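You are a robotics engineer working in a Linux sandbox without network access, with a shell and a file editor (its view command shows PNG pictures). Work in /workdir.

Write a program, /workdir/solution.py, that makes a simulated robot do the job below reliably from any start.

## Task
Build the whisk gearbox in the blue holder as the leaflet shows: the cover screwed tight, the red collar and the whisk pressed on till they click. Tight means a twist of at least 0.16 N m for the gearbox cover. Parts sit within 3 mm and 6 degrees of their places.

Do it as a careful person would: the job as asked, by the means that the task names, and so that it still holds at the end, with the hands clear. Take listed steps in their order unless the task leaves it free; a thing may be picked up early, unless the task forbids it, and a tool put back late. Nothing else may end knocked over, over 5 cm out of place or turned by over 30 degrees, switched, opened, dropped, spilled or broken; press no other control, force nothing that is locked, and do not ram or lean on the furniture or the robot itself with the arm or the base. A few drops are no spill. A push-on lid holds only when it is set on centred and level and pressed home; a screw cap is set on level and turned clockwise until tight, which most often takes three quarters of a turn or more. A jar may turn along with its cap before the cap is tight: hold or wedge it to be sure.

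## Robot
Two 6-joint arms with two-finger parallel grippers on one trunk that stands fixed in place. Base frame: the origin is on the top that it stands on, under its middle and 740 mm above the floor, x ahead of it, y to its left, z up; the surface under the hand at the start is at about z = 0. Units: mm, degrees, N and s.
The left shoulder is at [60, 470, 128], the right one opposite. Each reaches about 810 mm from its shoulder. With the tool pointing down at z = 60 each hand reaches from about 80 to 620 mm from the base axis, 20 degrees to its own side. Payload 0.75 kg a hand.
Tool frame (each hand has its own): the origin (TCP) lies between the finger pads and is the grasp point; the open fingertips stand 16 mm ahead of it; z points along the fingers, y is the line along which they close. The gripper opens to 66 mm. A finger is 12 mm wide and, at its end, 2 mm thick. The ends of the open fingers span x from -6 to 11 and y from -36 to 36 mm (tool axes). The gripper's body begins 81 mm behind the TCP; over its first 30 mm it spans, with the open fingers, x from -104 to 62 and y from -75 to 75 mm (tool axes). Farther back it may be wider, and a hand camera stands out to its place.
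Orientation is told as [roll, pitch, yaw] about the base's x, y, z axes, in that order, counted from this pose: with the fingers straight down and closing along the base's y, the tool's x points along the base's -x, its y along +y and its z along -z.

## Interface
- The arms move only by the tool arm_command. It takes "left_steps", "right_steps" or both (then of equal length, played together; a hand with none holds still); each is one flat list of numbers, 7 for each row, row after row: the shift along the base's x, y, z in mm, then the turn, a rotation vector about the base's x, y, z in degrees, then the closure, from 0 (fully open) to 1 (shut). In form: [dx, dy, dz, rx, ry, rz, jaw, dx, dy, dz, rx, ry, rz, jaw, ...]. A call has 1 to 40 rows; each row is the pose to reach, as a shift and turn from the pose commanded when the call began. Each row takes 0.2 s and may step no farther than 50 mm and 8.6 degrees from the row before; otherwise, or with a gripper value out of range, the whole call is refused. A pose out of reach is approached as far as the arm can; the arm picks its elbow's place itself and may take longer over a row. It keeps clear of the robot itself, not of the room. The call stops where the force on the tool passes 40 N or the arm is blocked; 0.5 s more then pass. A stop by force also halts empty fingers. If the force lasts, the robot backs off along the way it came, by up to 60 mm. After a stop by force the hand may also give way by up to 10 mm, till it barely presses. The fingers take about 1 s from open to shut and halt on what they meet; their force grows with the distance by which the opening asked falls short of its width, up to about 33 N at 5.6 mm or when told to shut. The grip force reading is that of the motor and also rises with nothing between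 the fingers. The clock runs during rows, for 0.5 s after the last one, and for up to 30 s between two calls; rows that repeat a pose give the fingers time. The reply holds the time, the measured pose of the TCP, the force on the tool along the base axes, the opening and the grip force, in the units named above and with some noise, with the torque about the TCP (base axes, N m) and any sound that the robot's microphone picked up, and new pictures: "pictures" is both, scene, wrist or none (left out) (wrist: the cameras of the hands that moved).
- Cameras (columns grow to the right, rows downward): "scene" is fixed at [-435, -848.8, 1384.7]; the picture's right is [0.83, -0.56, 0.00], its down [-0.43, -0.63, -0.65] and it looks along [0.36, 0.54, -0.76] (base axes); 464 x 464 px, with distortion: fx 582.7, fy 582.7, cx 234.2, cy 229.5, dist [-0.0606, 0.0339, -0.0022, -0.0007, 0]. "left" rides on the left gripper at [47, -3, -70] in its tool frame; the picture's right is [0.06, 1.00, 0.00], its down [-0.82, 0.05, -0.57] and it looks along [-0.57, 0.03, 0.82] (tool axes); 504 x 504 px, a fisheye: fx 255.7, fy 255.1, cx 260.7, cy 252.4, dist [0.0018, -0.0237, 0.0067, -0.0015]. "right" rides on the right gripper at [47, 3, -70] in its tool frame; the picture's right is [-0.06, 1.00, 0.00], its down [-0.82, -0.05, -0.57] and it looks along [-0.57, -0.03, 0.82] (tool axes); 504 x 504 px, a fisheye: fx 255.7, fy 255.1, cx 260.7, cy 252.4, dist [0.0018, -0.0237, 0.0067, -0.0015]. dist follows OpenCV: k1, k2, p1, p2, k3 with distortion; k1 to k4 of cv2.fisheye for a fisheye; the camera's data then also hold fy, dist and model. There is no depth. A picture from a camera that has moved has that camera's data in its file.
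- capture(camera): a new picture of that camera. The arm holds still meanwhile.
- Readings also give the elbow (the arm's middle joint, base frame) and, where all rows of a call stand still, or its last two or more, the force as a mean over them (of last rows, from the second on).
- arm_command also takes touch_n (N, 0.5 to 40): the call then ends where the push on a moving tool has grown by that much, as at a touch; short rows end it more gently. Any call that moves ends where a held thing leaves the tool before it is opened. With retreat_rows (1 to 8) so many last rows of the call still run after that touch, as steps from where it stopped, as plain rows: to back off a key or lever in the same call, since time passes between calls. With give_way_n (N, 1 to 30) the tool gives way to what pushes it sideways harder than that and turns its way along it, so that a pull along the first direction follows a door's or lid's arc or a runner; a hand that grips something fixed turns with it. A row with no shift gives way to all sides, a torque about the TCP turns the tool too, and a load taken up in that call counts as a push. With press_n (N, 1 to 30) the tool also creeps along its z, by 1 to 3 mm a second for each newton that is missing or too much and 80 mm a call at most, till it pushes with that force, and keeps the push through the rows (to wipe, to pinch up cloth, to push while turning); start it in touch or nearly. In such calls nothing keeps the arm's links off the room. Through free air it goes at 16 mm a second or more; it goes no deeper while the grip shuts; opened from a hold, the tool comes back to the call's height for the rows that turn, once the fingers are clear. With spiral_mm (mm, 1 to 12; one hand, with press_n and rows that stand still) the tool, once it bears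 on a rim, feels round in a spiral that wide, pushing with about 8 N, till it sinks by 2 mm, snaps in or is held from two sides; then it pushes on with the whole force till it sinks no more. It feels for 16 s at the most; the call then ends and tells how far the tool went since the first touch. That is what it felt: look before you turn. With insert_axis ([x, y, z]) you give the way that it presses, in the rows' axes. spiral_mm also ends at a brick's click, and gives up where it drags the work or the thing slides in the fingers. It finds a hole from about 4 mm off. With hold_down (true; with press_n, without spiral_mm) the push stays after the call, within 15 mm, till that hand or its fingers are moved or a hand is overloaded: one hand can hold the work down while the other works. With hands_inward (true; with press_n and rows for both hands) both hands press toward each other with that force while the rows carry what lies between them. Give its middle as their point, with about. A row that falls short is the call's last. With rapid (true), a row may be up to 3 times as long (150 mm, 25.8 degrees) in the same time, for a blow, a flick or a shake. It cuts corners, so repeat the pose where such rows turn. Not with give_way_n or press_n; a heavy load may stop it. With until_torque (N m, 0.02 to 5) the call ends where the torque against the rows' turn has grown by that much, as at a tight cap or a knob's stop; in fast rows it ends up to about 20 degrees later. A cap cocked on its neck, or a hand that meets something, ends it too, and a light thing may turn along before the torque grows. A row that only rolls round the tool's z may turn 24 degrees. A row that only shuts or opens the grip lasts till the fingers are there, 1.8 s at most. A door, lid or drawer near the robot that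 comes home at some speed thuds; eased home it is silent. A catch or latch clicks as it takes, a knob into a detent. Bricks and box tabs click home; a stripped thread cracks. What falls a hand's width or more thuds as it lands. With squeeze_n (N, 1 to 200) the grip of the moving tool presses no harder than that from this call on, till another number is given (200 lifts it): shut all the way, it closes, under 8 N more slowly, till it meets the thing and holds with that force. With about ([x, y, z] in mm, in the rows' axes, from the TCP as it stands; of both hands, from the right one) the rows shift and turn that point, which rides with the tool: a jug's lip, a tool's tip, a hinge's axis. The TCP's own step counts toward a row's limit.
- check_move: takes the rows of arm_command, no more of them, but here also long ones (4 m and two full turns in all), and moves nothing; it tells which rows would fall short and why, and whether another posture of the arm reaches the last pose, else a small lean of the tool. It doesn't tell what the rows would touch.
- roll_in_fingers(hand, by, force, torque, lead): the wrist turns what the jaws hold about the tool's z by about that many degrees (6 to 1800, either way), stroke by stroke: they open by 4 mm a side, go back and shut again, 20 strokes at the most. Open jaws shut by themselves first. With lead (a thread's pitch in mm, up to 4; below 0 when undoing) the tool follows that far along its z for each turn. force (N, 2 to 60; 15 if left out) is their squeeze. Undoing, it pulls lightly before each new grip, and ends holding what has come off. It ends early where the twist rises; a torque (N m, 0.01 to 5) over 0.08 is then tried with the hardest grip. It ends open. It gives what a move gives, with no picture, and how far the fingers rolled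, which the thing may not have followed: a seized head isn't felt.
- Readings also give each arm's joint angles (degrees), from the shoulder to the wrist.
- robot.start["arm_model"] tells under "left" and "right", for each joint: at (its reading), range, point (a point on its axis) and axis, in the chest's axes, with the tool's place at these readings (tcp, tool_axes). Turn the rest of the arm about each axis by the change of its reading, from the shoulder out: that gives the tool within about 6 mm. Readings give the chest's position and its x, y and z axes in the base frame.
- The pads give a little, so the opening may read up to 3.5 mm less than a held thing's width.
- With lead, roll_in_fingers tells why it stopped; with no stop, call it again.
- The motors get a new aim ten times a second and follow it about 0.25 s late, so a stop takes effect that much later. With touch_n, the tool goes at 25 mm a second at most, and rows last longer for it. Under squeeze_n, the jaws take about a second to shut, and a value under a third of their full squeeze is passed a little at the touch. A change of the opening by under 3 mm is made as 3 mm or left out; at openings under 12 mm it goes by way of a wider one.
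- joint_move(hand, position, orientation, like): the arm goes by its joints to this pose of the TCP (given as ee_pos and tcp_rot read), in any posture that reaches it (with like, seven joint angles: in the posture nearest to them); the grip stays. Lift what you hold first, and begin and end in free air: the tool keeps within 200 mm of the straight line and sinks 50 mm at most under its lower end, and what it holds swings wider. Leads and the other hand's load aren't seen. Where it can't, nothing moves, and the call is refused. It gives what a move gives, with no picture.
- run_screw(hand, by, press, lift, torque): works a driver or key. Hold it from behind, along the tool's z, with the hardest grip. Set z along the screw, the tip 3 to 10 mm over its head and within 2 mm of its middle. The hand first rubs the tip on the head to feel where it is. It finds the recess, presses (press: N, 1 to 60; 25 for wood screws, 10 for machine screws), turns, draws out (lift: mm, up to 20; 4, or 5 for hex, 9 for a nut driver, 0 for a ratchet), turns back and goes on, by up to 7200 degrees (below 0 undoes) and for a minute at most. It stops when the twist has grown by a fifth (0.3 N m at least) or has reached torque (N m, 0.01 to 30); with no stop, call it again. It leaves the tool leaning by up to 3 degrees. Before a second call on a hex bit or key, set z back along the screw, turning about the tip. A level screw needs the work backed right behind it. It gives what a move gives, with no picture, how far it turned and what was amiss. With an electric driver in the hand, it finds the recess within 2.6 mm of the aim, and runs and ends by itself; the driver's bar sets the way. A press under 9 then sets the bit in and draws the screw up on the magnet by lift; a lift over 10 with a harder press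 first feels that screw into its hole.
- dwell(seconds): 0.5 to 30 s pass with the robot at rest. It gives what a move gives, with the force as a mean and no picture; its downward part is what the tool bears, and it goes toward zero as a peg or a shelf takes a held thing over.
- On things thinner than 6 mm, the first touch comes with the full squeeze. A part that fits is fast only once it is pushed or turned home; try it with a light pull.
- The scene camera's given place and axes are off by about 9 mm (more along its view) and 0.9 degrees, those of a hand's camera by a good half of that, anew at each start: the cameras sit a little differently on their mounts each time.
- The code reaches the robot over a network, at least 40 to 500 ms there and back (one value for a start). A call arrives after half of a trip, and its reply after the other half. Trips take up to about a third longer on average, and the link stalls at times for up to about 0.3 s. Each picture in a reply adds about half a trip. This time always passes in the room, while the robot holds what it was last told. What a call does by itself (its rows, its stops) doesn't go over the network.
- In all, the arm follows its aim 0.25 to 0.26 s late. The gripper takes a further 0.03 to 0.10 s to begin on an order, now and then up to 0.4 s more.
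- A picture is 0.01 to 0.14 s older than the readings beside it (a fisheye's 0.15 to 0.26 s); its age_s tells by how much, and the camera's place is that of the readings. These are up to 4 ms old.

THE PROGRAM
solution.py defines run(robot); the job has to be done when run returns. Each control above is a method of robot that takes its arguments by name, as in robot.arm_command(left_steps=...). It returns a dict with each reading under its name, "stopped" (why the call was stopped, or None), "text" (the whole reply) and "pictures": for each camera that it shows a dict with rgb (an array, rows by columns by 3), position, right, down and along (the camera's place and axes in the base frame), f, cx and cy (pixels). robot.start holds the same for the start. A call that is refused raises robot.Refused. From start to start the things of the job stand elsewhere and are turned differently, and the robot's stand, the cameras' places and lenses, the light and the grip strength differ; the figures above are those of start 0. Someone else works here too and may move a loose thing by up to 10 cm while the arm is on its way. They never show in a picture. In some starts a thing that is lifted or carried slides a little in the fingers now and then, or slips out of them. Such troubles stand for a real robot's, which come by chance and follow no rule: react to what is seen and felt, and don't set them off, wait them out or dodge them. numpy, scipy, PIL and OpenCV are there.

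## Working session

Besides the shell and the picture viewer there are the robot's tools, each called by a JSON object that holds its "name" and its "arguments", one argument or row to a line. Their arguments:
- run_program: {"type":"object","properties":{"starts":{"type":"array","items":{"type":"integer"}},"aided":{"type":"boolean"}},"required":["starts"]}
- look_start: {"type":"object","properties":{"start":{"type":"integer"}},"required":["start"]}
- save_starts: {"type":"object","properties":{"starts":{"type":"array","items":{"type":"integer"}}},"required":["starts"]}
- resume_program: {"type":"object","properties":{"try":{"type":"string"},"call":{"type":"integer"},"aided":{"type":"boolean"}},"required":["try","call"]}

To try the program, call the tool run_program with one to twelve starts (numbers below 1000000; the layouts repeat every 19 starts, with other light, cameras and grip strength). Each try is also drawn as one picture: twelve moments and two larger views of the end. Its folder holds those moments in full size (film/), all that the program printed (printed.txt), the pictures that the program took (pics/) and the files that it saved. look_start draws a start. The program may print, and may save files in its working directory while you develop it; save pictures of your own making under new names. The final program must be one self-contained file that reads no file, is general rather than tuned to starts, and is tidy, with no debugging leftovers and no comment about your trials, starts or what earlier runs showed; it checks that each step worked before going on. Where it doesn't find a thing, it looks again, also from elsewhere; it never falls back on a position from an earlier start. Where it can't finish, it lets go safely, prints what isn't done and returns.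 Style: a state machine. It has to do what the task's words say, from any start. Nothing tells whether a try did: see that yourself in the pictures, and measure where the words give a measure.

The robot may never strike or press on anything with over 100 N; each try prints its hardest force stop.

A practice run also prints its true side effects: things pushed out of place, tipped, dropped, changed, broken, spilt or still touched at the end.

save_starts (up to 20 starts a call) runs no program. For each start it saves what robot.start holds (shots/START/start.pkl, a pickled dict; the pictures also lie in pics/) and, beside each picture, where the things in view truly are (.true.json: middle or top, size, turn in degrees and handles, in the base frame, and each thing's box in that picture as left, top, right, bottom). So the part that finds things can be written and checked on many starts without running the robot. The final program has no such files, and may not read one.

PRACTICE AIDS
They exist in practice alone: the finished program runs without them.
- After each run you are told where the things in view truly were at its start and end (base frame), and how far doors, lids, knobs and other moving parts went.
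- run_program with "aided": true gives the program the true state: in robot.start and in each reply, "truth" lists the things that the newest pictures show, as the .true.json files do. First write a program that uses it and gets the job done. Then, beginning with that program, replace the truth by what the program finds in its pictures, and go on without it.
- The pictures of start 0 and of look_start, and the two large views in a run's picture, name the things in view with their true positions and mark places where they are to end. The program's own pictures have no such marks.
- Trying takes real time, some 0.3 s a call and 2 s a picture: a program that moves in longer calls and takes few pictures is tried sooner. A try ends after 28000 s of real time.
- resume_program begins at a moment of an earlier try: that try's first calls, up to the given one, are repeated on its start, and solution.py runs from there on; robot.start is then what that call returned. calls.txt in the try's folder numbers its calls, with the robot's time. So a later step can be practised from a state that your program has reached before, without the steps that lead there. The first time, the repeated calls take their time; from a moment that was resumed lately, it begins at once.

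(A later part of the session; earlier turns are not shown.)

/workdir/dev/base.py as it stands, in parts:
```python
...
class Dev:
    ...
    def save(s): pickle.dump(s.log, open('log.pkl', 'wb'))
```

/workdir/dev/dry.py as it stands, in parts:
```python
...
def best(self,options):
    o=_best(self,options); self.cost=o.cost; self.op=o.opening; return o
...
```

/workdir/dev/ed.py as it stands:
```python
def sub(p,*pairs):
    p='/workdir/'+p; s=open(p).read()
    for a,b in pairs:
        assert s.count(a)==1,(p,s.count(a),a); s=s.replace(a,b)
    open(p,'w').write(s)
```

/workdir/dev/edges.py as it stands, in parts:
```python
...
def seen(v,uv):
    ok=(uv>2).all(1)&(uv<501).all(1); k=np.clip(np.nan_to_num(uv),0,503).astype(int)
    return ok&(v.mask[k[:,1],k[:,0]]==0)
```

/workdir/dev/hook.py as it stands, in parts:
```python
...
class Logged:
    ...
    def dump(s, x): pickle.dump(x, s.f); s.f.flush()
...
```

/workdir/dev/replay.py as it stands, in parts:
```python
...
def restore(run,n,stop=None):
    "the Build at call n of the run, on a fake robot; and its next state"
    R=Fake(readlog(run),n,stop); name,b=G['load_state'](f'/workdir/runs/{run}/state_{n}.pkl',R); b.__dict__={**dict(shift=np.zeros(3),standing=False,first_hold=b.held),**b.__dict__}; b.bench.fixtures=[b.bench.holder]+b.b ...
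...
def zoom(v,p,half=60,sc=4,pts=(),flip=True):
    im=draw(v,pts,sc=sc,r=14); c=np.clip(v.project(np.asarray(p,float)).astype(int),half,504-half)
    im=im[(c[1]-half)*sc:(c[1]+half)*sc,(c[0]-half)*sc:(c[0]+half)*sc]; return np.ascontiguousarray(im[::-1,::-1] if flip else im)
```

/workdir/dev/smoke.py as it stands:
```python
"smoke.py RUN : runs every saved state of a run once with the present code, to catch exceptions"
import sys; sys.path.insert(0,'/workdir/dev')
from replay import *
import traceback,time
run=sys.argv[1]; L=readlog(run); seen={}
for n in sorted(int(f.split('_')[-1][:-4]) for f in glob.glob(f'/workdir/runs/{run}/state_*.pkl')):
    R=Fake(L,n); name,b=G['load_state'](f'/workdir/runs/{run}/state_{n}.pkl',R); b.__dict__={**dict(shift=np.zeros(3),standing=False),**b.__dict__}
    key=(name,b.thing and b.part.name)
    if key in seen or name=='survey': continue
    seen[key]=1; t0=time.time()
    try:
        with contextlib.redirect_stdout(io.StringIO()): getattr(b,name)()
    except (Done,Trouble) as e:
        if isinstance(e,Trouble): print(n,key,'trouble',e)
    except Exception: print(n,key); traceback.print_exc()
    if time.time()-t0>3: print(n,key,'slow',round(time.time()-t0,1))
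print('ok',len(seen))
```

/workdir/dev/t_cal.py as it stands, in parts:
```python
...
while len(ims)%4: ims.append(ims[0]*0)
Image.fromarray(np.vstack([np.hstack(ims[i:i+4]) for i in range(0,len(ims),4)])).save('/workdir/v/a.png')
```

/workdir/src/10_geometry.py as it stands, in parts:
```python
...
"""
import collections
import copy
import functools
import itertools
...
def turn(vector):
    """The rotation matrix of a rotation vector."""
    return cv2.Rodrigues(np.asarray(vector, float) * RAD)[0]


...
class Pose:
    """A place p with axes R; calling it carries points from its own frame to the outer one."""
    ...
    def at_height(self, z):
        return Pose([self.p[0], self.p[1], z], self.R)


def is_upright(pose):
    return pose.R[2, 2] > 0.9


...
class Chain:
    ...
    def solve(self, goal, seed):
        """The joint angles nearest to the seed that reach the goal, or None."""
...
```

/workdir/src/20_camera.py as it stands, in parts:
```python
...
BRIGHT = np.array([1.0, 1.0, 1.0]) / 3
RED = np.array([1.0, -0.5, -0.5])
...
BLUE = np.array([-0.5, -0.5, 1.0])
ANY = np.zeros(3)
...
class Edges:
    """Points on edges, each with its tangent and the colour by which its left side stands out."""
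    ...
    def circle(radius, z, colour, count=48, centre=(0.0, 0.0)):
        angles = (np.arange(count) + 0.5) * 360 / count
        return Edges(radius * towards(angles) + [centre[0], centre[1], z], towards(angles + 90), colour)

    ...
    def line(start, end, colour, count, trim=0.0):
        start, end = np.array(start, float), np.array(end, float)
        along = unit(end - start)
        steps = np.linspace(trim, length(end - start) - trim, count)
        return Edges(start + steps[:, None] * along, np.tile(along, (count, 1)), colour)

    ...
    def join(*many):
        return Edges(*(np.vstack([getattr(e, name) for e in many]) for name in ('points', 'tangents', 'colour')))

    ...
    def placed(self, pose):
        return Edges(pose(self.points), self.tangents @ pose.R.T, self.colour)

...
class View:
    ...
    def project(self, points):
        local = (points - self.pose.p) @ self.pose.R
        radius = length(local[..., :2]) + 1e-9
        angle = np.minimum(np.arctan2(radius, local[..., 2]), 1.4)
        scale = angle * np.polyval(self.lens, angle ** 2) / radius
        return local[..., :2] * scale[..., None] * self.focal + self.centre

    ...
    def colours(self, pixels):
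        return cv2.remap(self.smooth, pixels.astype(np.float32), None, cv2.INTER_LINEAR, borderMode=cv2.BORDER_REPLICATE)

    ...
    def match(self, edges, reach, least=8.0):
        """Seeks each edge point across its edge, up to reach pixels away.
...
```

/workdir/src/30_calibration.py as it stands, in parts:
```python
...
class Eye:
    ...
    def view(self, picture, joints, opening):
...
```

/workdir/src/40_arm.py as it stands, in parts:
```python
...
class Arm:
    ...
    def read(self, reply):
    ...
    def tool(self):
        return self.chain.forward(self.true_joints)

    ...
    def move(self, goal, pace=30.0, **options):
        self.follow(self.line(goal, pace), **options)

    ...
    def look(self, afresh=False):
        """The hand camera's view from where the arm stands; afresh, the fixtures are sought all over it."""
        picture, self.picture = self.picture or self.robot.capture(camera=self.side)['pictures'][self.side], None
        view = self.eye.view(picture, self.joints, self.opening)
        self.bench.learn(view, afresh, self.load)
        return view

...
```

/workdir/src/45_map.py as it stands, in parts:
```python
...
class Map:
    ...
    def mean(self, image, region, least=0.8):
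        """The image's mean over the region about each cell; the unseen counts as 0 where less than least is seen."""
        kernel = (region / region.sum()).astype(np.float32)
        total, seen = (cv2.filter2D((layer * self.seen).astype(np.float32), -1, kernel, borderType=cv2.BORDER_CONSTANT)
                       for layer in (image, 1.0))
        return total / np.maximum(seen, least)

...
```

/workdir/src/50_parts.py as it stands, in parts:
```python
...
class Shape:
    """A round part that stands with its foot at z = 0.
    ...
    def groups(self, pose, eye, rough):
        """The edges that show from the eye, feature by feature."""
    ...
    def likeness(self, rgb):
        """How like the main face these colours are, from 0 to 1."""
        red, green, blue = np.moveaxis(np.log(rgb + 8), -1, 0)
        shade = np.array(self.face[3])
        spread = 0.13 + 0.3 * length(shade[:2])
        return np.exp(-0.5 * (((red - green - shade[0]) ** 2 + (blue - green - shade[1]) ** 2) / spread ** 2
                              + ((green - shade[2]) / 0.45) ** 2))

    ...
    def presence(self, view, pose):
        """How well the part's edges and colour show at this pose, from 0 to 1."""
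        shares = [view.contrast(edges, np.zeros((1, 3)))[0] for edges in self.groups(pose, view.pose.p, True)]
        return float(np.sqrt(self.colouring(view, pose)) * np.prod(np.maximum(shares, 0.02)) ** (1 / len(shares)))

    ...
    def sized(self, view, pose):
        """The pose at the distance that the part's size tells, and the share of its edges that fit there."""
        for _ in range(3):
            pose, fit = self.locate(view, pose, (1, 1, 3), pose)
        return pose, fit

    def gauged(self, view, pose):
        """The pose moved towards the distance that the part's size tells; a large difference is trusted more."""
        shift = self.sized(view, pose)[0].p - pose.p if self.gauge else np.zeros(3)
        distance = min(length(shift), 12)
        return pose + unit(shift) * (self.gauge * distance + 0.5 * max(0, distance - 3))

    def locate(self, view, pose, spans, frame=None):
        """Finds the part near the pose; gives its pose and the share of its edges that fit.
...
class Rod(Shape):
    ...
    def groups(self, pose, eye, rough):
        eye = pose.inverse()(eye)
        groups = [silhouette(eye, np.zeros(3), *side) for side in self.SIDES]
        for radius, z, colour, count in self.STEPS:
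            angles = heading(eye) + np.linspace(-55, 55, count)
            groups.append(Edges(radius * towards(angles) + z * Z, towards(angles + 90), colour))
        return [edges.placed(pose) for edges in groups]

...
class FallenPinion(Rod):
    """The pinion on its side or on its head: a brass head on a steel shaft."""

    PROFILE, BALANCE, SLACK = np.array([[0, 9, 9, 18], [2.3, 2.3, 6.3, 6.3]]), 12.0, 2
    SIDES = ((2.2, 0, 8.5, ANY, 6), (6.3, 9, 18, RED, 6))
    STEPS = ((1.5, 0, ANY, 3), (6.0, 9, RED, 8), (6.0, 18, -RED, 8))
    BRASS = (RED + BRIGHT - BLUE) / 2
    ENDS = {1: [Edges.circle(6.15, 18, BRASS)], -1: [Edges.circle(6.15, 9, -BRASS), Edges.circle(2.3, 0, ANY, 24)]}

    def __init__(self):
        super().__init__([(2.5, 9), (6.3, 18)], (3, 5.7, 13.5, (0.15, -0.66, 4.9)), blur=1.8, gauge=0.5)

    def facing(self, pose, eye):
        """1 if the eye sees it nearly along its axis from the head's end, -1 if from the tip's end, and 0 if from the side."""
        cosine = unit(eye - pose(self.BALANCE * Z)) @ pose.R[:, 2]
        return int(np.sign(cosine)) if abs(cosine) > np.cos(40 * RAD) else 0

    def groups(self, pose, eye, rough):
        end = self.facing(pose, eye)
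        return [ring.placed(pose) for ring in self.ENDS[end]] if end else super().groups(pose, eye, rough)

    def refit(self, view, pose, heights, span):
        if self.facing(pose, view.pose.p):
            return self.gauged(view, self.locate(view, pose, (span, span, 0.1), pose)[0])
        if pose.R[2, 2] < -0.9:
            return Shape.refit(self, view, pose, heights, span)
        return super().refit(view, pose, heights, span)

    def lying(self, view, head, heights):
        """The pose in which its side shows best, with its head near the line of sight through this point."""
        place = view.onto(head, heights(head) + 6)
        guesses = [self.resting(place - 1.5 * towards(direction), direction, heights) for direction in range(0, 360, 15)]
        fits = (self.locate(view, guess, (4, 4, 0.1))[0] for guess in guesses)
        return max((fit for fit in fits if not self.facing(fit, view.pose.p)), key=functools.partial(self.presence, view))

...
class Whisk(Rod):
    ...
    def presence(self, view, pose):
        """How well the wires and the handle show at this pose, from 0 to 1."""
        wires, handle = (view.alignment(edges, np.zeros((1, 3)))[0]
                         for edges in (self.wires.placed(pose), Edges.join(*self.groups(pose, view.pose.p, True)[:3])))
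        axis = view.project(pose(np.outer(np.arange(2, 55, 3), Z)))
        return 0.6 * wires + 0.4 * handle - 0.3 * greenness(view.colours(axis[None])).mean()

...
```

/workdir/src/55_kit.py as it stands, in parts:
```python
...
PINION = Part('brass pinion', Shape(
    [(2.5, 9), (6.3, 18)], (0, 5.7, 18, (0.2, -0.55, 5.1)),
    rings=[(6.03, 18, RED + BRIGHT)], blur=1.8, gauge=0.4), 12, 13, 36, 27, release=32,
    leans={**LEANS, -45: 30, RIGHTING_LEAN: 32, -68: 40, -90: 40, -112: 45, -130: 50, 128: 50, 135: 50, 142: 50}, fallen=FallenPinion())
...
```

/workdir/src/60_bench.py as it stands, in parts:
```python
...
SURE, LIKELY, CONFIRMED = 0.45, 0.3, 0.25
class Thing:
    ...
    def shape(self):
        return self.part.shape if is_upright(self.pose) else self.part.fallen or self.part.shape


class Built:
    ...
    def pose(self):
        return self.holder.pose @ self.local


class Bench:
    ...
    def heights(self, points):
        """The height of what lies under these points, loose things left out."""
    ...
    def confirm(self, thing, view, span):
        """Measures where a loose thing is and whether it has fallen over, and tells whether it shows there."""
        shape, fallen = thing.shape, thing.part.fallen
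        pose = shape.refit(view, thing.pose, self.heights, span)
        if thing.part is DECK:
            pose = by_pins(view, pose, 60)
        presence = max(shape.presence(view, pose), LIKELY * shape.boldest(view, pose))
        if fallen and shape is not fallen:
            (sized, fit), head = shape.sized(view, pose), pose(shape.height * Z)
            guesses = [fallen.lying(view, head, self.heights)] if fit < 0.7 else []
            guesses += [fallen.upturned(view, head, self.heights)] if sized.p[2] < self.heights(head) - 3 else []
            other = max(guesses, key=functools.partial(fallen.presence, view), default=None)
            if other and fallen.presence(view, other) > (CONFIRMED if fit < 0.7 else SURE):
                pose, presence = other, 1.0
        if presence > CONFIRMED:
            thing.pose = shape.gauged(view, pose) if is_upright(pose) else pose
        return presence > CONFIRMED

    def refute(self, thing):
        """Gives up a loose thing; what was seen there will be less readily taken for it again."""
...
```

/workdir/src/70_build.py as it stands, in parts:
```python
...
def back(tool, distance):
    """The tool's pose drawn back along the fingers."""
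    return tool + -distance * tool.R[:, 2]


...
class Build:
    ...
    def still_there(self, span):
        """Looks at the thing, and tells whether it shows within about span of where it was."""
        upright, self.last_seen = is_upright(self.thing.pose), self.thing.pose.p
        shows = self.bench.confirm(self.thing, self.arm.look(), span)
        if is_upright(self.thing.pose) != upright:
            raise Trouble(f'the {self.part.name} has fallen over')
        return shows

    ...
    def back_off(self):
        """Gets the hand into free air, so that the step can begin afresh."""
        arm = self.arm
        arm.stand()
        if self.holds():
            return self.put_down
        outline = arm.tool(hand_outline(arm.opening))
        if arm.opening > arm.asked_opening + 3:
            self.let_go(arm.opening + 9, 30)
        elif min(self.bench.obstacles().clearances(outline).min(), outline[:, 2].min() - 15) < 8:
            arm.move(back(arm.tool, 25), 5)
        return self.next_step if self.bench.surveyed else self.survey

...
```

```bash
cd /workdir; cat > dev/t_lie.py <<'E'
"looks at the lying pinion: fits against the truth"
import sys; sys.path.insert(0,'/workdir/dev')
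from replay import *
import re
from PIL import Image
F=PINION.fallen
def cases(prefix):
    for r in sorted(glob.glob('/workdir/runs/'+prefix+'*')):
        run=os.path.basename(r); prev=None
        for l in open(r+'/out.txt'):
            m=re.match(r' *(\d+) ',l)
            if not m: continue
            n=int(m.group(1))
            if ('pinion' in l and (' approach ' in l or ' close_in ' in l or ' grasp ' in l)) and n>prev and os.path.exists(f'{r}/state_{prev}.pkl'):
                yield run,prev,n,l
            prev=n
if __name__=='__main__':
    out=[]
    for run,prev,n,l in cases('034'):
        b,st=restore(run,prev); L=b.robot.L
        tr=None
        for k in range(n,0,-1):
            tr=[t for t in L[k][2].get('truth',[]) if 'pinion' in t['name']]
            if tr: break
        if not tr or not 60<tr[0]['tilt']<120 or not L[n][2].get('pictures'): continue
        h=[h for h in L[n][2]['pictures']][0]; a=[a for a in b.arms if a.side==h][0]
        a.read(L[n][2]); v=a.look(); t=tr[0]
        th=[t for t in b.bench.loose if t.part is PINION]
        if 'grasp' in l: kind='g'
        else: kind='a' if 'approach' in l else 'c'
        v.eye=None; v.matched=None
        out.append(dict(run=run,n=n,kind=kind,view=v,truth=t,pose=th[0].pose if th else None,floor=float(b.bench.heights(np.array(t['centre'],float))),tool=a.tool,op=a.opening))
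        print(run,n,kind,t['centre'],t['yaw'],t['tilt'],th[0].pose.p if th else None)
    pickle.dump(out,open('/tmp/lie.pkl','wb'))
E
python dev/t_lie.py | head -90
```

```text
034_start0 37 a [459.0, 264.0, 6.0] -168.0 90 [449.  179.6  -0.1]
034_start0 42 a [459.0, 264.0, 6.0] -168.0 90 [466.7 256.5  -0. ]
034_start0 45 a [459.0, 264.0, 6.0] -168.0 90 [472.9 245.8   6.3]
034_start0 46 c [459.0, 264.0, 6.0] -168.0 90 [474.3 248.8   8.5]
034_start0 48 g [460.0, 264.0, 6.0] -165.0 90 [474.3 248.9   8.3]
034_start1 34 a [417.0, -114.0, 6.0] -131.0 90 [ 417.3 -208.8   -1.4]
034_start1 41 a [417.0, -114.0, 6.0] -131.0 90 [ 409.3 -117.5    0. ]
034_start1 44 a [417.0, -114.0, 6.0] -131.0 90 [ 422.6 -117.5    6.3]
034_start1 45 c [417.0, -114.0, 6.0] -131.0 90 [ 421.8 -115.2    8.3]
034_start1 47 g [417.0, -114.0, 6.0] -131.0 90 [ 417.1 -110.    10.2]
034_start1 53 a [417.0, -114.0, 6.0] -131.0 90 [ 412.9 -115.6    0. ]
034_start1 56 a [417.0, -114.0, 6.0] -131.0 90 [ 423.  -117.3    6.3]
034_start1 57 c [417.0, -114.0, 6.0] -131.0 90 [ 423.  -117.7    7.1]
034_start1 59 g [419.0, -114.0, 6.0] -124.0 90 [ 422.6 -115.9    7.6]
034_start1 65 a [419.0, -114.0, 6.0] -125.0 90 [ 413.7 -108.2   -0. ]
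034_start1 68 a [419.0, -114.0, 6.0] -125.0 90 [ 426.7 -115.7    6.3]
034_start1 69 c [419.0, -114.0, 6.0] -125.0 90 [ 420.8 -109.9   11.4]
034_start1 71 g [419.0, -114.0, 6.0] -125.0 90 [ 419.7 -109.1   10.9]
034_start1 81 a [419.0, -114.0, 6.0] -125.0 90 [ 414.7 -106.     0. ]
034_start1 84 a [419.0, -114.0, 6.0] -125.0 90 [ 427.4 -115.7    6.3]
034_start1 85 c [419.0, -114.0, 6.0] -125.0 90 [ 427.8 -114.7    7.7]
034_start1 87 g [419.0, -114.0, 6.0] -125.0 90 [ 423.3 -111.5    9.2]
034_start1 93 a [419.0, -114.0, 6.0] -125.0 90 [ 413.2 -114.     0. ]
034_start1 96 a [419.0, -114.0, 6.0] -125.0 90 [ 426.6 -115.5    6.3]
034_start1 97 c [419.0, -114.0, 6.0] -125.0 90 [ 427.5 -114.     8.4]
034_start1 99 g [419.0, -114.0, 6.0] -125.0 90 [ 420.1 -109.3   10.9]
034_start1 105 a [419.0, -114.0, 6.0] -125.0 90 [ 411.8 -111.1   -0. ]
034_start1 108 a [419.0, -114.0, 6.0] -125.0 90 [ 427.2 -114.6    6.3]
034_start1 109 c [419.0, -114.0, 6.0] -125.0 90 [ 426.7 -114.4    7.6]
034_start1 111 g [419.0, -114.0, 6.0] -125.0 90 [ 423.8 -111.7    9.1]
034_start1 117 a [419.0, -114.0, 6.0] -125.0 90 [ 413.8 -117.4   -0. ]
034_start1 120 a [419.0, -114.0, 6.0] -125.0 90 [ 427.  -115.5    6.3]
034_start1 121 c [419.0, -114.0, 6.0] -125.0 90 [ 420.2 -109.9   11.5]
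034_start1 124 g [419.0, -114.0, 6.0] -125.0 90 [ 418.3 -108.4   11.8]
034_start10 45 a [323.0, 106.0, 6.0] 90.0 90 [332.  105.    6.3]
034_start10 46 c [323.0, 106.0, 6.0] 90.0 90 [324.  107.2  11.6]
034_start10 48 g [323.0, 106.0, 6.0] 90.0 90 [322.6 107.9  11.7]
034_start10 54 a [323.0, 106.0, 6.0] 90.0 90 [319.2 110.4  -0. ]
034_start10 57 a [323.0, 106.0, 6.0] 90.0 90 [331.4 108.1   6.3]
034_start10 58 c [323.0, 106.0, 6.0] 90.0 90 [325.2 108.3  11.3]
034_start10 60 g [323.0, 106.0, 6.0] 90.0 90 [324.6 108.2  10.9]
034_start10 66 a [323.0, 106.0, 6.0] 90.0 90 [316.7 113.   -0. ]
034_start10 69 a [323.0, 106.0, 6.0] 90.0 90 [331.3 109.3   6.3]
034_start13 37 a [438.0, -69.0, 6.0] -101.0 90 [444.1 -14.6   1.5]
034_start13 42 a [447.0, -6.0, 6.0] 82.0 90 [432.2 -56.2  -0. ]
034_start13 47 a [447.0, -6.0, 6.0] 82.0 90 [441.2  -0.7  -0. ]
034_start13 53 a [447.0, -6.0, 6.0] 82.0 90 [456.7  -6.3   6.3]
034_start13 54 c [447.0, -6.0, 6.0] 82.0 90 [452.5  -5.4   8.9]
034_start13 58 g [448.0, -5.0, 6.0] 82.0 90 [452.5  -5.4   8.9]
034_start13 66 a [448.0, -5.0, 6.0] 82.0 90 [439.5  -7.7  -0. ]
034_start13 69 a [448.0, -5.0, 6.0] 82.0 90 [457.4  -5.1   6.3]
034_start13 70 c [448.0, -5.0, 6.0] 82.0 90 [450.3  -5.1   9.6]
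034_start13 72 g [448.0, -5.0, 6.0] 82.0 90 [450.3  -5.1   9.6]
034_start13 80 a [448.0, -5.0, 6.0] 82.0 90 [440.1 -12.2   0. ]
034_start13 83 a [448.0, -5.0, 6.0] 82.0 90 [456.6  -4.1   6.3]
034_start13 84 c [448.0, -5.0, 6.0] 82.0 90 [452.1  -5.2   8.9]
034_start13 89 g [448.0, -5.0, 6.0] 82.0 90 [449.   -5.1   8.9]
034_start13 99 a [448.0, -5.0, 6.0] 82.0 90 [438.9  -4.2  -0. ]
034_start13 103 a [448.0, -5.0, 6.0] 82.0 90 [456.8  -4.1   6.3]
034_start13 104 c [448.0, -5.0, 6.0] 82.0 90 [451.4  -4.5   8.8]
034_start13 111 g [448.0, -5.0, 6.0] 82.0 90 [446.2  -4.6   9.5]
034_start13 119 a [448.0, -5.0, 6.0] 82.0 90 [440.4  -8.1  -0. ]
034_start13 122 a [448.0, -5.0, 6.0] 82.0 90 [457.3  -5.4   6.3]
034_start13 123 c [448.0, -5.0, 6.0] 82.0 90 [451.3  -5.1   9.1]
034_start13 130 g [448.0, -5.0, 6.0] 82.0 90 [450.7  -5.5   8.8]
034_start13 140 a [448.0, -5.0, 6.0] 82.0 90 [440.7 -12.5  -0. ]
034_start13 144 a [448.0, -5.0, 6.0] 82.0 90 [457.   -6.1   6.3]
034_start13 145 c [448.0, -5.0, 6.0] 82.0 90 [448.3  -5.3   9.9]
034_start13 148 g [448.0, -5.0, 6.0] 82.0 90 [448.3  -5.3   9.9]
034_start13 154 a [448.0, -5.0, 6.0] 82.0 90 [439.5  -2.4  -0. ]
034_start16 35 a [430.0, 12.0, 6.0] 160.0 90 [357.9   8.1   1.5]
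034_start16 40 a [430.0, 12.0, 6.0] 160.0 90 [420.7   8.5  -0. ]
034_start16 43 a [430.0, 12.0, 6.0] 160.0 90 [432.5  20.6   6.3]
034_start16 44 c [430.0, 12.0, 6.0] 160.0 90 [432.3  19.8  11.2]
034_start16 46 g [430.0, 14.0, 6.0] 166.0 88 [432.4  19.6  10.7]
034_start16 54 a [430.0, 14.0, 6.0] 164.0 90 [420.7  12.9  -0. ]
034_start16 55 c [430.0, 14.0, 6.0] 164.0 90 [427.5  18.4  -2. ]
034_start16 57 g [430.0, 14.0, 6.0] 164.0 90 [430.9  19.5  -2.2]
034_start16 63 a [430.0, 14.0, 6.0] 164.0 90 [426.4  15.1   0. ]
034_start16 68 a [430.0, 14.0, 6.0] 164.0 90 [434.3  24.2   6.3]
034_start16 69 c [430.0, 14.0, 6.0] 164.0 90 [432.2  23.7  10. ]
034_start16 72 g [434.0, 13.0, 6.0] 164.0 90 [432.1  23.8  10.1]
034_start16 82 a [434.0, 13.0, 6.0] 164.0 90 [433.6  11.6  -0. ]
034_start16 85 a [434.0, 13.0, 6.0] 164.0 90 [437.3  22.3   6.3]
034_start16 86 c [434.0, 13.0, 6.0] 164.0 90 [438.9  24.9   9.2]
034_start16 89 g [435.0, 17.0, 6.0] 179.0 90 [437.8  23.2  10.2]
034_start16 97 a [434.0, 17.0, 6.0] 179.0 90 [427.8  16.3   0. ]
034_start16 102 a [434.0, 17.0, 6.0] 179.0 90 [431.4  27.3   6.3]
034_start16 103 c [434.0, 17.0, 6.0] 179.0 90 [432.1  17.9  11.5]
034_start16 106 g [434.0, 17.0, 6.0] 179.0 90 [432.5  17.   11.3]
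```

```bash
cd /workdir; cat > dev/t_lie2.py <<'E'
import sys; sys.path.insert(0,'/workdir/dev')
from replay import *
from PIL import Image
D=pickle.load(open('/tmp/lie.pkl','rb')); F=PINION.fallen
def true_pose(d):
    t=d['truth']; best=None
    for s in (90,-90):
        R=turn((t['yaw']+s)*Z)@turn(90*Y); p=Pose(np.array(t['centre'],float),R).at_height(d['floor']+6.3); p=p+-9*R[:,2]
        sc=F.likeness(d['view'].colours(d['view'].project(p([[0,0,15.],[0,0,17]]))[None])).mean()
        if d['pose'] is not None and not is_upright(d['pose']): sc+=2*(d['pose'].R[:,2]@R[:,2])
        if best is None or sc>best[0]: best=sc,p
    return best[1]
if __name__=='__main__':
    ims=[]; seen=collections.Counter()
    for d in D:
        seen[d['run']]+=1
        if not 2<=seen[d['run']]<=5 or len(ims)>=32: continue
        v=d['view']; p=true_pose(d)
        im=zoom(v,p(9*Z),40,3,Edges.join(*F.groups(p,v.pose.p,False)).points[::2],False)
        cv2.putText(im,f"{d['run'][9:]} {d['n']}{d['kind']}",(3,14),0,.5,(255,255,255)); ims.append(im)
    while len(ims)%8: ims.append(ims[0]*0)
    Image.fromarray(np.vstack([np.hstack(ims[i:i+8]) for i in range(0,len(ims),8)])).save('/workdir/v/a.png')
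E
python dev/t_lie2.py
```

```text
(no output)
```

View /workdir/v/a.png

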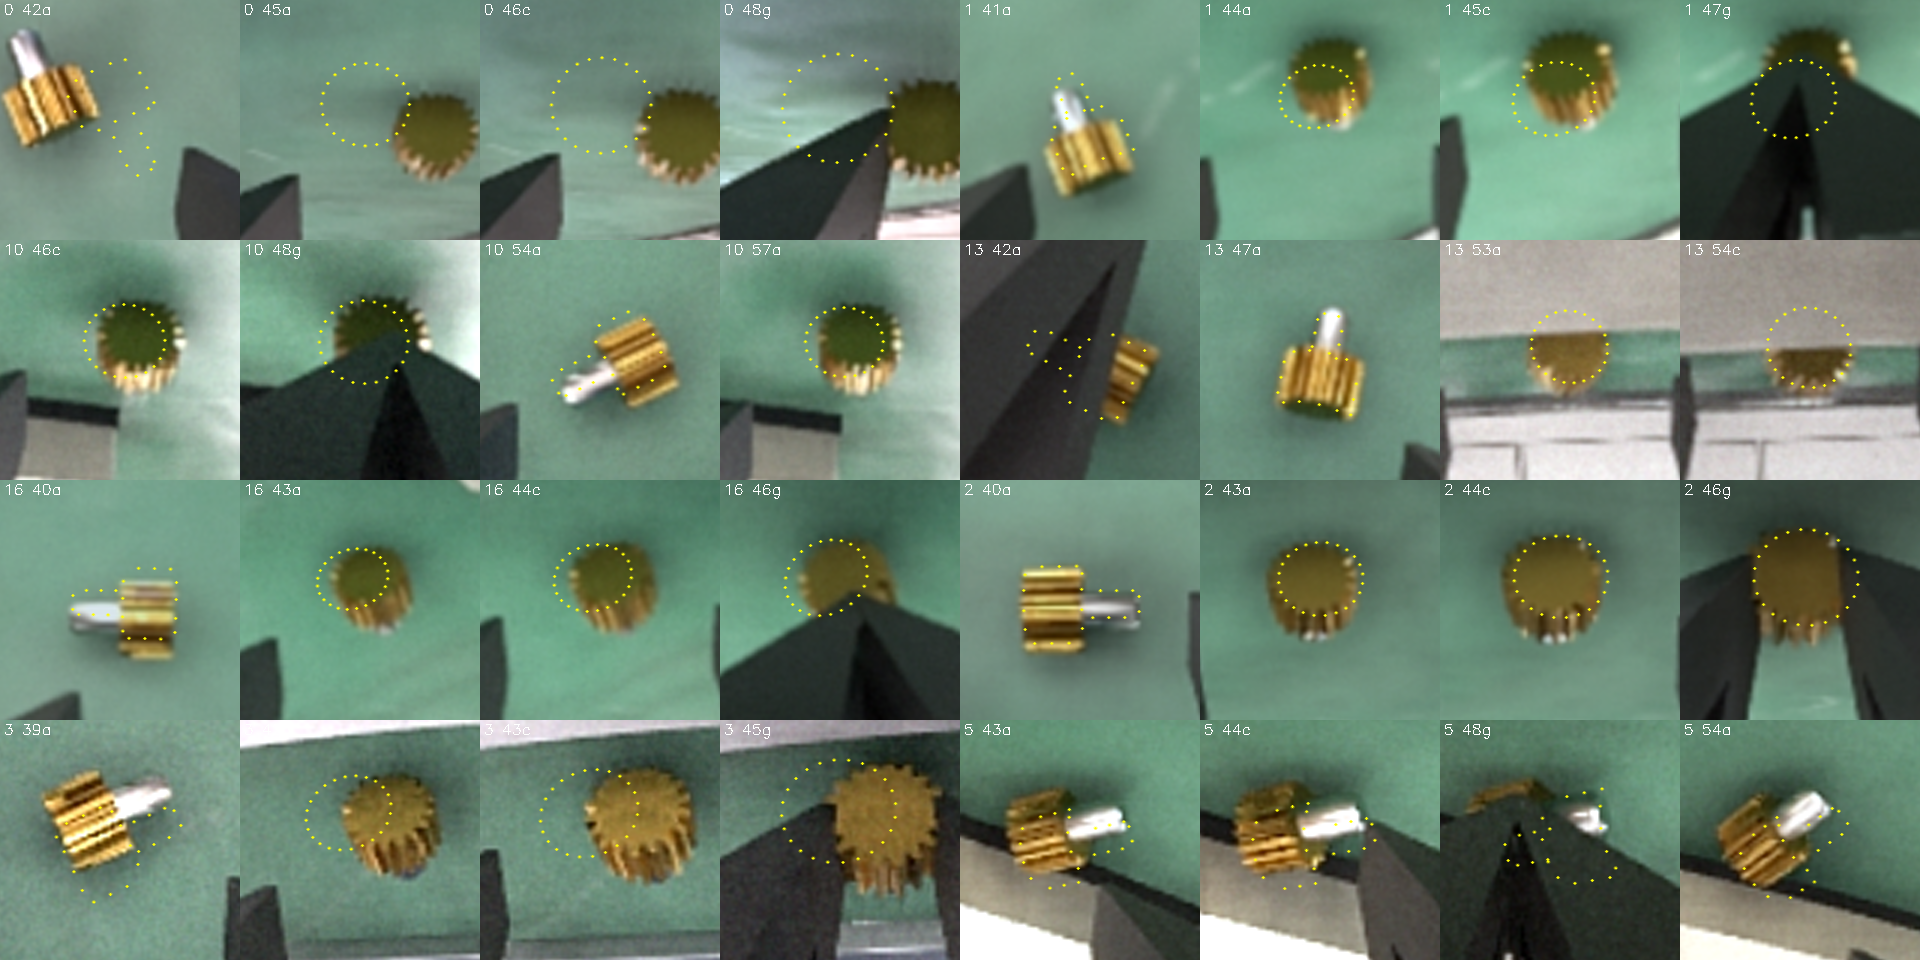

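```bash
cd /workdir; python - <<'E'
import sys; sys.path.insert(0,'dev')
from ed import sub
sub('src/50_parts.py',
('''    BRASS = (RED + BRIGHT - BLUE) / 2
    ENDS = {1: [Edges.circle(6.15, 18, BRASS)], -1: [Edges.circle(6.15, 9, -BRASS), Edges.circle(2.3, 0, ANY, 24)]}

    def __init__(self):
        super().__init__([(2.5, 9), (6.3, 18)], (3, 5.7, 13.5, (0.15, -0.66, 4.9)), blur=1.8, gauge=0.5)
''','''    BRASS = (RED + BRIGHT - BLUE) / 2
    UNDERSIDE = [Edges.circle(6.15, 9, -BRASS), Edges.circle(2.3, 0, ANY, 24)]

    def __init__(self):
        super().__init__([(2.5, 9), (6.3, 18)], (3, 5.7, 13.5, (0.15, -0.66, 4.9)), blur=1.8, gauge=0.5,
                         rims=[(6.1, 18, (RED - BLUE) / 2)], feet=[(6.1, 9, (RED - BLUE) / 2)])

    def likeness(self, rgb):
        return np.maximum(super().likeness(rgb), super().likeness(2 * rgb))
'''),
('''        return [ring.placed(pose) for ring in self.ENDS[end]] if end else super().groups(pose, eye, rough)

    def refit(self, view, pose, heights, span):
        if self.facing(pose, view.pose.p):
            return self.gauged(view, self.locate(view, pose, (span, span, 0.1), pose)[0])
        if pose.R[2, 2] < -0.9:
            return Shape.refit(self, view, pose, heights, span)
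        return super().refit(view, pose, heights, span)
''','''        if end < 0:
            return [ring.placed(pose) for ring in self.UNDERSIDE]
        return (Shape if end else Rod).groups(self, pose, eye, rough)

    def refit(self, view, pose, heights, span):
        facing = self.facing(pose, view.pose.p)
        if pose.R[2, 2] < -0.9:
            pose = Shape.refit(self, view, pose, heights, span)
            return self.gauged(view, pose) if facing else pose
        if facing:
            return self.locate(view, pose, (min(span, 5), span, 0.1), pose)[0]
        return super().refit(view, pose, heights, span)
'''))
E
cat > dev/t_lie3.py <<'E'
import sys; sys.path.insert(0,'/workdir/dev')
from t_lie2 import *
ims=[]; seen=collections.Counter()
for d in D:
    if d['kind']!='a' or d['pose'] is None or abs(d['pose'].R[2,2])>.5: continue
    seen[d['run']]+=1
    v=d['view']; p0=d['pose']; H=lambda q: np.zeros(np.shape(q)[:-1])+d['floor']
    p=F.refit(v,p0,H,12); sz,fit=F.sized(v,p)
    print(d['run'],d['n'],'facing',F.facing(p,v.pose.p),'shift(down,side,along)',(p.p-p0.p)@p0.R,'z%.1f'%(p.p[2]-d['floor']),'pres%.2f'%F.presence(v,p),'sized',(sz.p-p.p)@p.R,'fit%.2f'%fit, 'R0z %.1f'%p0.R[2,0])
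    if seen[d['run']]<=3 and len(ims)<32:
        im=zoom(v,p(9*Z),40,3,Edges.join(*F.groups(p,v.pose.p,False)).points[::2],False)
        cv2.putText(im,f"{d['run'][9:]} {d['n']}{d['kind']}",(3,14),0,.5,(255,255,255)); ims.append(im)
while len(ims)%8: ims.append(ims[0]*0)
Image.fromarray(np.vstack([np.hstack(ims[i:i+8]) for i in range(0,len(ims),8)])).save('/workdir/v/a.png')
E
python dev/t_lie3.py
```

```text
034_start0 45 facing 1 shift(down,side,along) [ 0.2 -2.3 -0. ] z6.1 pres0.71 sized [ 0.6 -0.1 -1.9] fit0.75 R0z -1.0
034_start1 44 facing 1 shift(down,side,along) [ 4.3 -0.2 -0. ] z2.0 pres0.68 sized [ 2.3  0.3 -4. ] fit0.77 R0z -1.0
034_start1 56 facing 1 shift(down,side,along) [ 3.8  0.4 -0. ] z2.5 pres0.69 sized [ 1.8  0.2 -3.3] fit0.77 R0z -1.0
034_start1 68 facing 1 shift(down,side,along) [ 2.9 -1.1 -0. ] z3.4 pres0.67 sized [ 3.4  0.5 -5.2] fit0.90 R0z -1.0
034_start1 84 facing 1 shift(down,side,along) [ 3.4 -0.7 -0. ] z3.0 pres0.69 sized [ 2.2  0.3 -3.9] fit0.85 R0z -1.0
034_start1 96 facing 1 shift(down,side,along) [ 2.7 -1.2 -0. ] z3.6 pres0.69 sized [ 3.2  0.5 -5.3] fit0.79 R0z -1.0
034_start1 108 facing 1 shift(down,side,along) [ 3.7  0.1 -0. ] z2.6 pres0.71 sized [ 2.8  0.4 -5. ] fit0.81 R0z -1.0
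034_start1 120 facing 1 shift(down,side,along) [ 3.3 -0.5 -0. ] z3.0 pres0.66 sized [ 3.5  0.4 -6.1] fit0.83 R0z -1.0
034_start10 45 facing 1 shift(down,side,along) [ 1.1 -3.2 -0. ] z5.2 pres0.63 sized [ 0.2 -0.1 -0.5] fit0.85 R0z -1.0
034_start10 57 facing 1 shift(down,side,along) [ 0.7 -0.4 -0. ] z5.6 pres0.61 sized [ 0.3  0.  -0.8] fit0.65 R0z -1.0
034_start10 69 facing 1 shift(down,side,along) [ 0.5 -2.2 -0. ] z5.8 pres0.60 sized [ 1.2  0.  -2.5] fit0.79 R0z -1.0
034_start13 53 facing 1 shift(down,side,along) [ 0.9 -1.2  0. ] z5.4 pres0.47 sized [-0.9  0.1  3.4] fit0.52 R0z -1.0
034_start13 69 facing 1 shift(down,side,along) [ 1.  -0.4  0. ] z5.3 pres0.46 sized [-1.   0.1  4. ] fit0.52 R0z -1.0
034_start13 83 facing 1 shift(down,side,along) [1.1 1.  0. ] z5.2 pres0.51 sized [-0.3  0.   1.2] fit0.48 R0z -1.0
034_start13 103 facing 1 shift(down,side,along) [1.2 0.3 0. ] z5.1 pres0.51 sized [-0.4 -0.   1.4] fit0.50 R0z -1.0
034_start13 122 facing 1 shift(down,side,along) [ 1.1 -0.6  0. ] z5.2 pres0.46 sized [-1.1  0.1  4.4] fit0.46 R0z -1.0
034_start13 144 facing 1 shift(down,side,along) [ 1.  -0.9  0. ] z5.3 pres0.42 sized [-1.2  0.1  4.7] fit0.50 R0z -1.0
034_start16 43 facing 1 shift(down,side,along) [ 0.2  0.5 -0. ] z6.1 pres0.73 sized [ 3.6 -0.5 -5.6] fit0.83 R0z -1.0
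034_start16 68 facing 1 shift(down,side,along) [ 1.4 -2.5 -0. ] z4.9 pres0.76 sized [ 1.  -0.1 -1.8] fit0.88 R0z -1.0
034_start16 85 facing 1 shift(down,side,along) [ 0.6  0.3 -0. ] z5.7 pres0.75 sized [ 2.6 -0.2 -4.6] fit0.83 R0z -1.0
034_start16 102 facing 1 shift(down,side,along) [ 0.5  0.4 -0. ] z5.8 pres0.86 sized [ 1.3 -0.1 -3.2] fit0.75 R0z -1.0
034_start16 119 facing 1 shift(down,side,along) [ 1.  -1.5 -0. ] z5.3 pres0.79 sized [ 2.7  0.4 -4.4] fit0.85 R0z -1.0
034_start2 43 facing 1 shift(down,side,along) [ 0.   0.8 -0. ] z6.3 pres0.75 sized [ 0.8  0.1 -1.6] fit0.77 R0z -1.0
034_start3 42 facing 1 shift(down,side,along) [ 0.2  0.2 -0. ] z6.1 pres0.86 sized [ 1.9 -0.  -3.3] fit0.81 R0z -1.0
034_start5 57 facing 0 shift(down,side,along) [0.6 1.3 1.6] z5.7 pres0.34 sized [-0.9  0.1  1.2] fit0.26 R0z -1.0
034_start5 68 facing 1 shift(down,side,along) [ 0.8  1.6 -0. ] z7.1 pres0.78 sized [-0.7  0.1 -2.5] fit0.73 R0z 1.0
034_start5 82 facing 1 shift(down,side,along) [-0.2 -0.3 -0. ] z6.5 pres0.77 sized [ 0.4 -0.  -1.2] fit0.77 R0z -1.0
034_start5 94 facing 1 shift(down,side,along) [ 0.1  1.2 -0. ] z6.2 pres0.78 sized [ 0.7 -0.1 -2.3] fit0.81 R0z -1.0
034_start5 107 facing 1 shift(down,side,along) [ 0.1  1.6 -0. ] z6.2 pres0.76 sized [ 0.1  0.  -0.2] fit0.77 R0z -1.0
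034_start6 45 facing 1 shift(down,side,along) [ 1.4 -2.4  0. ] z4.9 pres0.71 sized [ 0.   0.  -0.1] fit0.67 R0z -1.0
034_start6 57 facing 1 shift(down,side,along) [-0.5 -2.5 -0. ] z6.8 pres0.67 sized [ 2.1 -0.8 -5.5] fit0.77 R0z -1.0
034_start6 70 facing 1 shift(down,side,along) [-1.  -2.5 -0. ] z7.3 pres0.72 sized [ 2.3 -0.2 -4.2] fit0.75 R0z -1.0
034_start6 82 facing 1 shift(down,side,along) [ 0.3 -0.8 -0. ] z6.0 pres0.71 sized [ 0.7 -0.2 -1.8] fit0.79 R0z -1.0
034_start6 94 facing 1 shift(down,side,along) [ 0.  -1.3 -0. ] z6.3 pres0.72 sized [ 0.7 -0.3 -2.2] fit0.70 R0z -1.0
034_start6 108 facing 1 shift(down,side,along) [-0.8 -1.3 -0. ] z7.1 pres0.70 sized [ 1.3 -0.4 -3.8] fit0.72 R0z -1.0
034_start7 45 facing 1 shift(down,side,along) [ 0.2 -1.1 -0. ] z6.0 pres0.76 sized [ 0.2 -0.  -0.3] fit0.81 R0z -1.0
034_start7 57 facing 1 shift(down,side,along) [ 0.9 -1.6 -0. ] z5.4 pres0.76 sized [ 0.4 -0.  -0.7] fit0.88 R0z -1.0
034_start7 69 facing 1 shift(down,side,along) [ 0.9 -0.1 -0. ] z5.4 pres0.72 sized [ 1.   0.  -1.6] fit0.75 R0z -1.0
034_start7 86 facing 1 shift(down,side,along) [ 1.  0. -0.] z5.3 pres0.71 sized [ 0.6  0.  -1. ] fit0.79 R0z -1.0
034_start7 103 facing 1 shift(down,side,along) [ 0.4  0.7 -0. ] z5.9 pres0.76 sized [ 1.   0.1 -1.6] fit0.75 R0z -1.0
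034_start7 119 facing 1 shift(down,side,along) [ 1.  0. -0.] z5.3 pres0.73 sized [ 1.3  0.1 -2.1] fit0.79 R0z -1.0
034_start8 46 facing 1 shift(down,side,along) [ 0.4  0.2 -0. ] z5.9 pres0.83 sized [ 1.1  0.1 -2.8] fit0.67 R0z -1.0
034_start8 81 facing 1 shift(down,side,along) [-2.2  2.8 -0. ] z4.1 pres0.73 sized [-0.1 -0.  -0.2] fit0.73 R0z 1.0
034_start8 93 facing 1 shift(down,side,along) [ 2.   1.6 -0. ] z4.3 pres0.70 sized [ 0.6  0.1 -1.5] fit0.87 R0z -1.0
034_start8 105 facing 1 shift(down,side,along) [ 1.5  1.1 -0. ] z4.8 pres0.71 sized [ 0.3  0.1 -0.6] fit0.74 R0z -1.0
034_start8 117 facing 1 shift(down,side,along) [ 1.5  1.3 -0. ] z4.8 pres0.71 sized [ 0.2 -0.  -0.4] fit0.71 R0z -1.0
034_start8 130 facing 1 shift(down,side,along) [1.5 0.7 0. ] z4.8 pres0.71 sized [-0.   0.   0.1] fit0.77 R0z -1.0
034_start8 142 facing 1 shift(down,side,along) [ 1.1  1.3 -0. ] z5.2 pres0.71 sized [ 0.2  0.  -0.6] fit0.73 R0z -1.0
034_start9 48 facing 1 shift(down,side,along) [-0.3  1.  -0. ] z6.6 pres0.90 sized [ 1.1  0.2 -3.8] fit0.88 R0z -1.0
```

View /workdir/v/a.png

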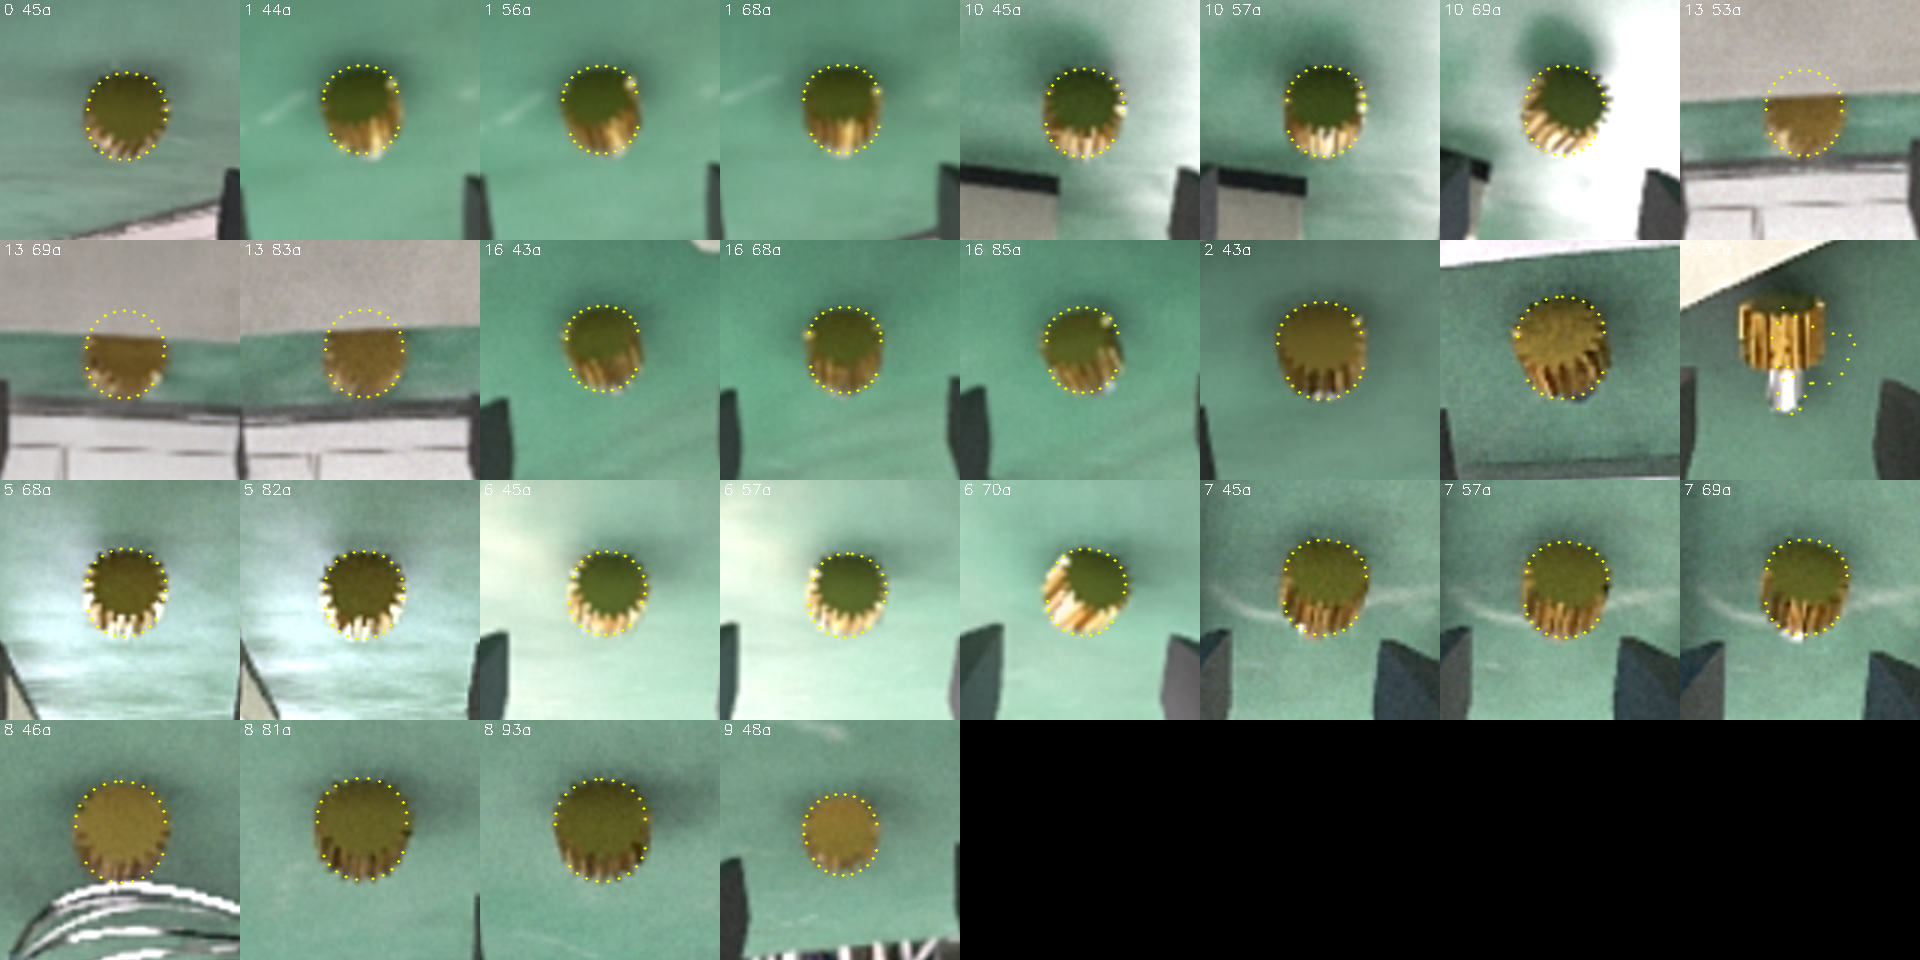

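```bash
cd /workdir; python - <<'E'
import sys; sys.path.insert(0,'dev')
from replay import *
b,st=restore('034_start2',48); print(st.__name__)
a=b.arm; print(a.joints,a.tool.p,a.tool.R[:,2],a.opening,a.asked_opening,a.load is None, a.chain.limits.T)
L=b.robot.L
print(L[48][2]['text'][:1200])
g=back(a.tool,25); print(a.chain.solve(g,a.true_joints)); 
for p in a.line(g,5): print(a.chain.solve(p,a.true_joints))
E
```

```text
back_off
[ 54.6  61.   32.8  37.5 112.9  64.4] [257.8   8.7  61.4] [-0.7 -0.  -0.7] 0.0 0 False [[-175. -104.    2. -175. -105. -175.]
 [ 175.   70.  178.  175.  126.  175.]]
clock: 176.7
left_ee_pos: [248.3, 308.3, 203.2]
left_tcp_rot: [5.7, -3.2, -23.2]
left_force: [0.3, 0.2, -0.4]
left_mean force: [0.24, -0.03, 0.13]
left_wrist_torque: [0.03, -0.02, 0.02]
left_opening: 65.9
left_finger_force: 0.1
left_joint angles: [45.9, -21.4, 0.0, 116.7, -6.5, 84.1, 23.4]
left_elbow: [21.9, 509.1, 429.0]
right_ee_pos: [260.1, 5.4, 61.2]
right_tcp_rot: [-5.7, 45.0, -5.5]
right_force: [0.1, 1.1, -0.2]
right_mean force: [5.98, 8.24, 0.56]
right_wrist_torque: [-0.01, 0.09, 0.0]
right_opening: 0.0
right_finger_force: 24.9
right_joint angles: [54.6, 61.1, 0.0, 32.6, 37.5, 113.0, 64.4]
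right_elbow: [229.1, -232.0, 221.2]
right joints allow a turn about the tool's z of: [110.0, -240.0]
chest position: [0.0, 0.0, 128.0]
chest axes: [[1.0, 0.0, 0.0], [0.0, 1.0, 0.0], [0.0, 0.0, 1.0]]
stopped in row 37 (right hand): the held thing left the tool; the commanded pose is now the measured one
None
[ 54.7  61.9  30.4  38.1 113.6  62. ]
[ 54.5  62.9  27.8  38.5 115.   62.9]
[ 54.2  64.2  24.6  38.9 116.6  64. ]
[ 54.   66.1  20.3  39.7 118.6  65.5]
None
None
```

```bash
cd /workdir; python - <<'E'
import sys; sys.path.insert(0,'dev')
from ed import sub
sub('src/50_parts.py',("rims=[(6.1, 18, (RED - BLUE) / 2)], feet=[(6.1, 9, (RED - BLUE) / 2)])","rims=[(6.0, 18, (RED - BLUE) / 2)], feet=[(6.0, 9, (RED - BLUE) / 2)])"))
sub('src/10_geometry.py',("import collections\n","import collections\nimport contextlib\n"))
sub('src/60_bench.py',('''                pose, presence = other, 1.0
''','''                pose, presence = other, 1.0
        elif fallen and presence < SURE:
            other = fallen.lying(view, pose(13.5 * Z), self.heights)
            if fallen.presence(view, other) > max(SURE, presence + 0.15):
                pose, presence = other, 1.0
'''))
sub('src/70_build.py',('''        upright, self.last_seen = is_upright(self.thing.pose), self.thing.pose.p
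        shows = self.bench.confirm(self.thing, self.arm.look(), span)
        if is_upright(self.thing.pose) != upright:
''','''        axis, self.last_seen = self.thing.pose.R[:, 2], self.thing.pose.p
        shows = self.bench.confirm(self.thing, self.arm.look(), span)
        if axis @ self.thing.pose.R[:, 2] < 0.9:
'''),('''            arm.move(back(arm.tool, 25), 5)
''','''            with contextlib.suppress(Trouble):
                arm.move(back(arm.tool, 25), 5)
'''))
E
dev/build.sh trace y2; python dev/smoke.py 034_start0 2>&1 | tail -8
```

```text
2164 solution.py
20 ('approach', None) slow 4.3
27 ('carry', 'brass pinion') trouble the arm falls short
35 ('approach', 'brass pinion') trouble the brass pinion is not where it was seen
35 ('approach', 'brass pinion') slow 3.5
ok 10
```

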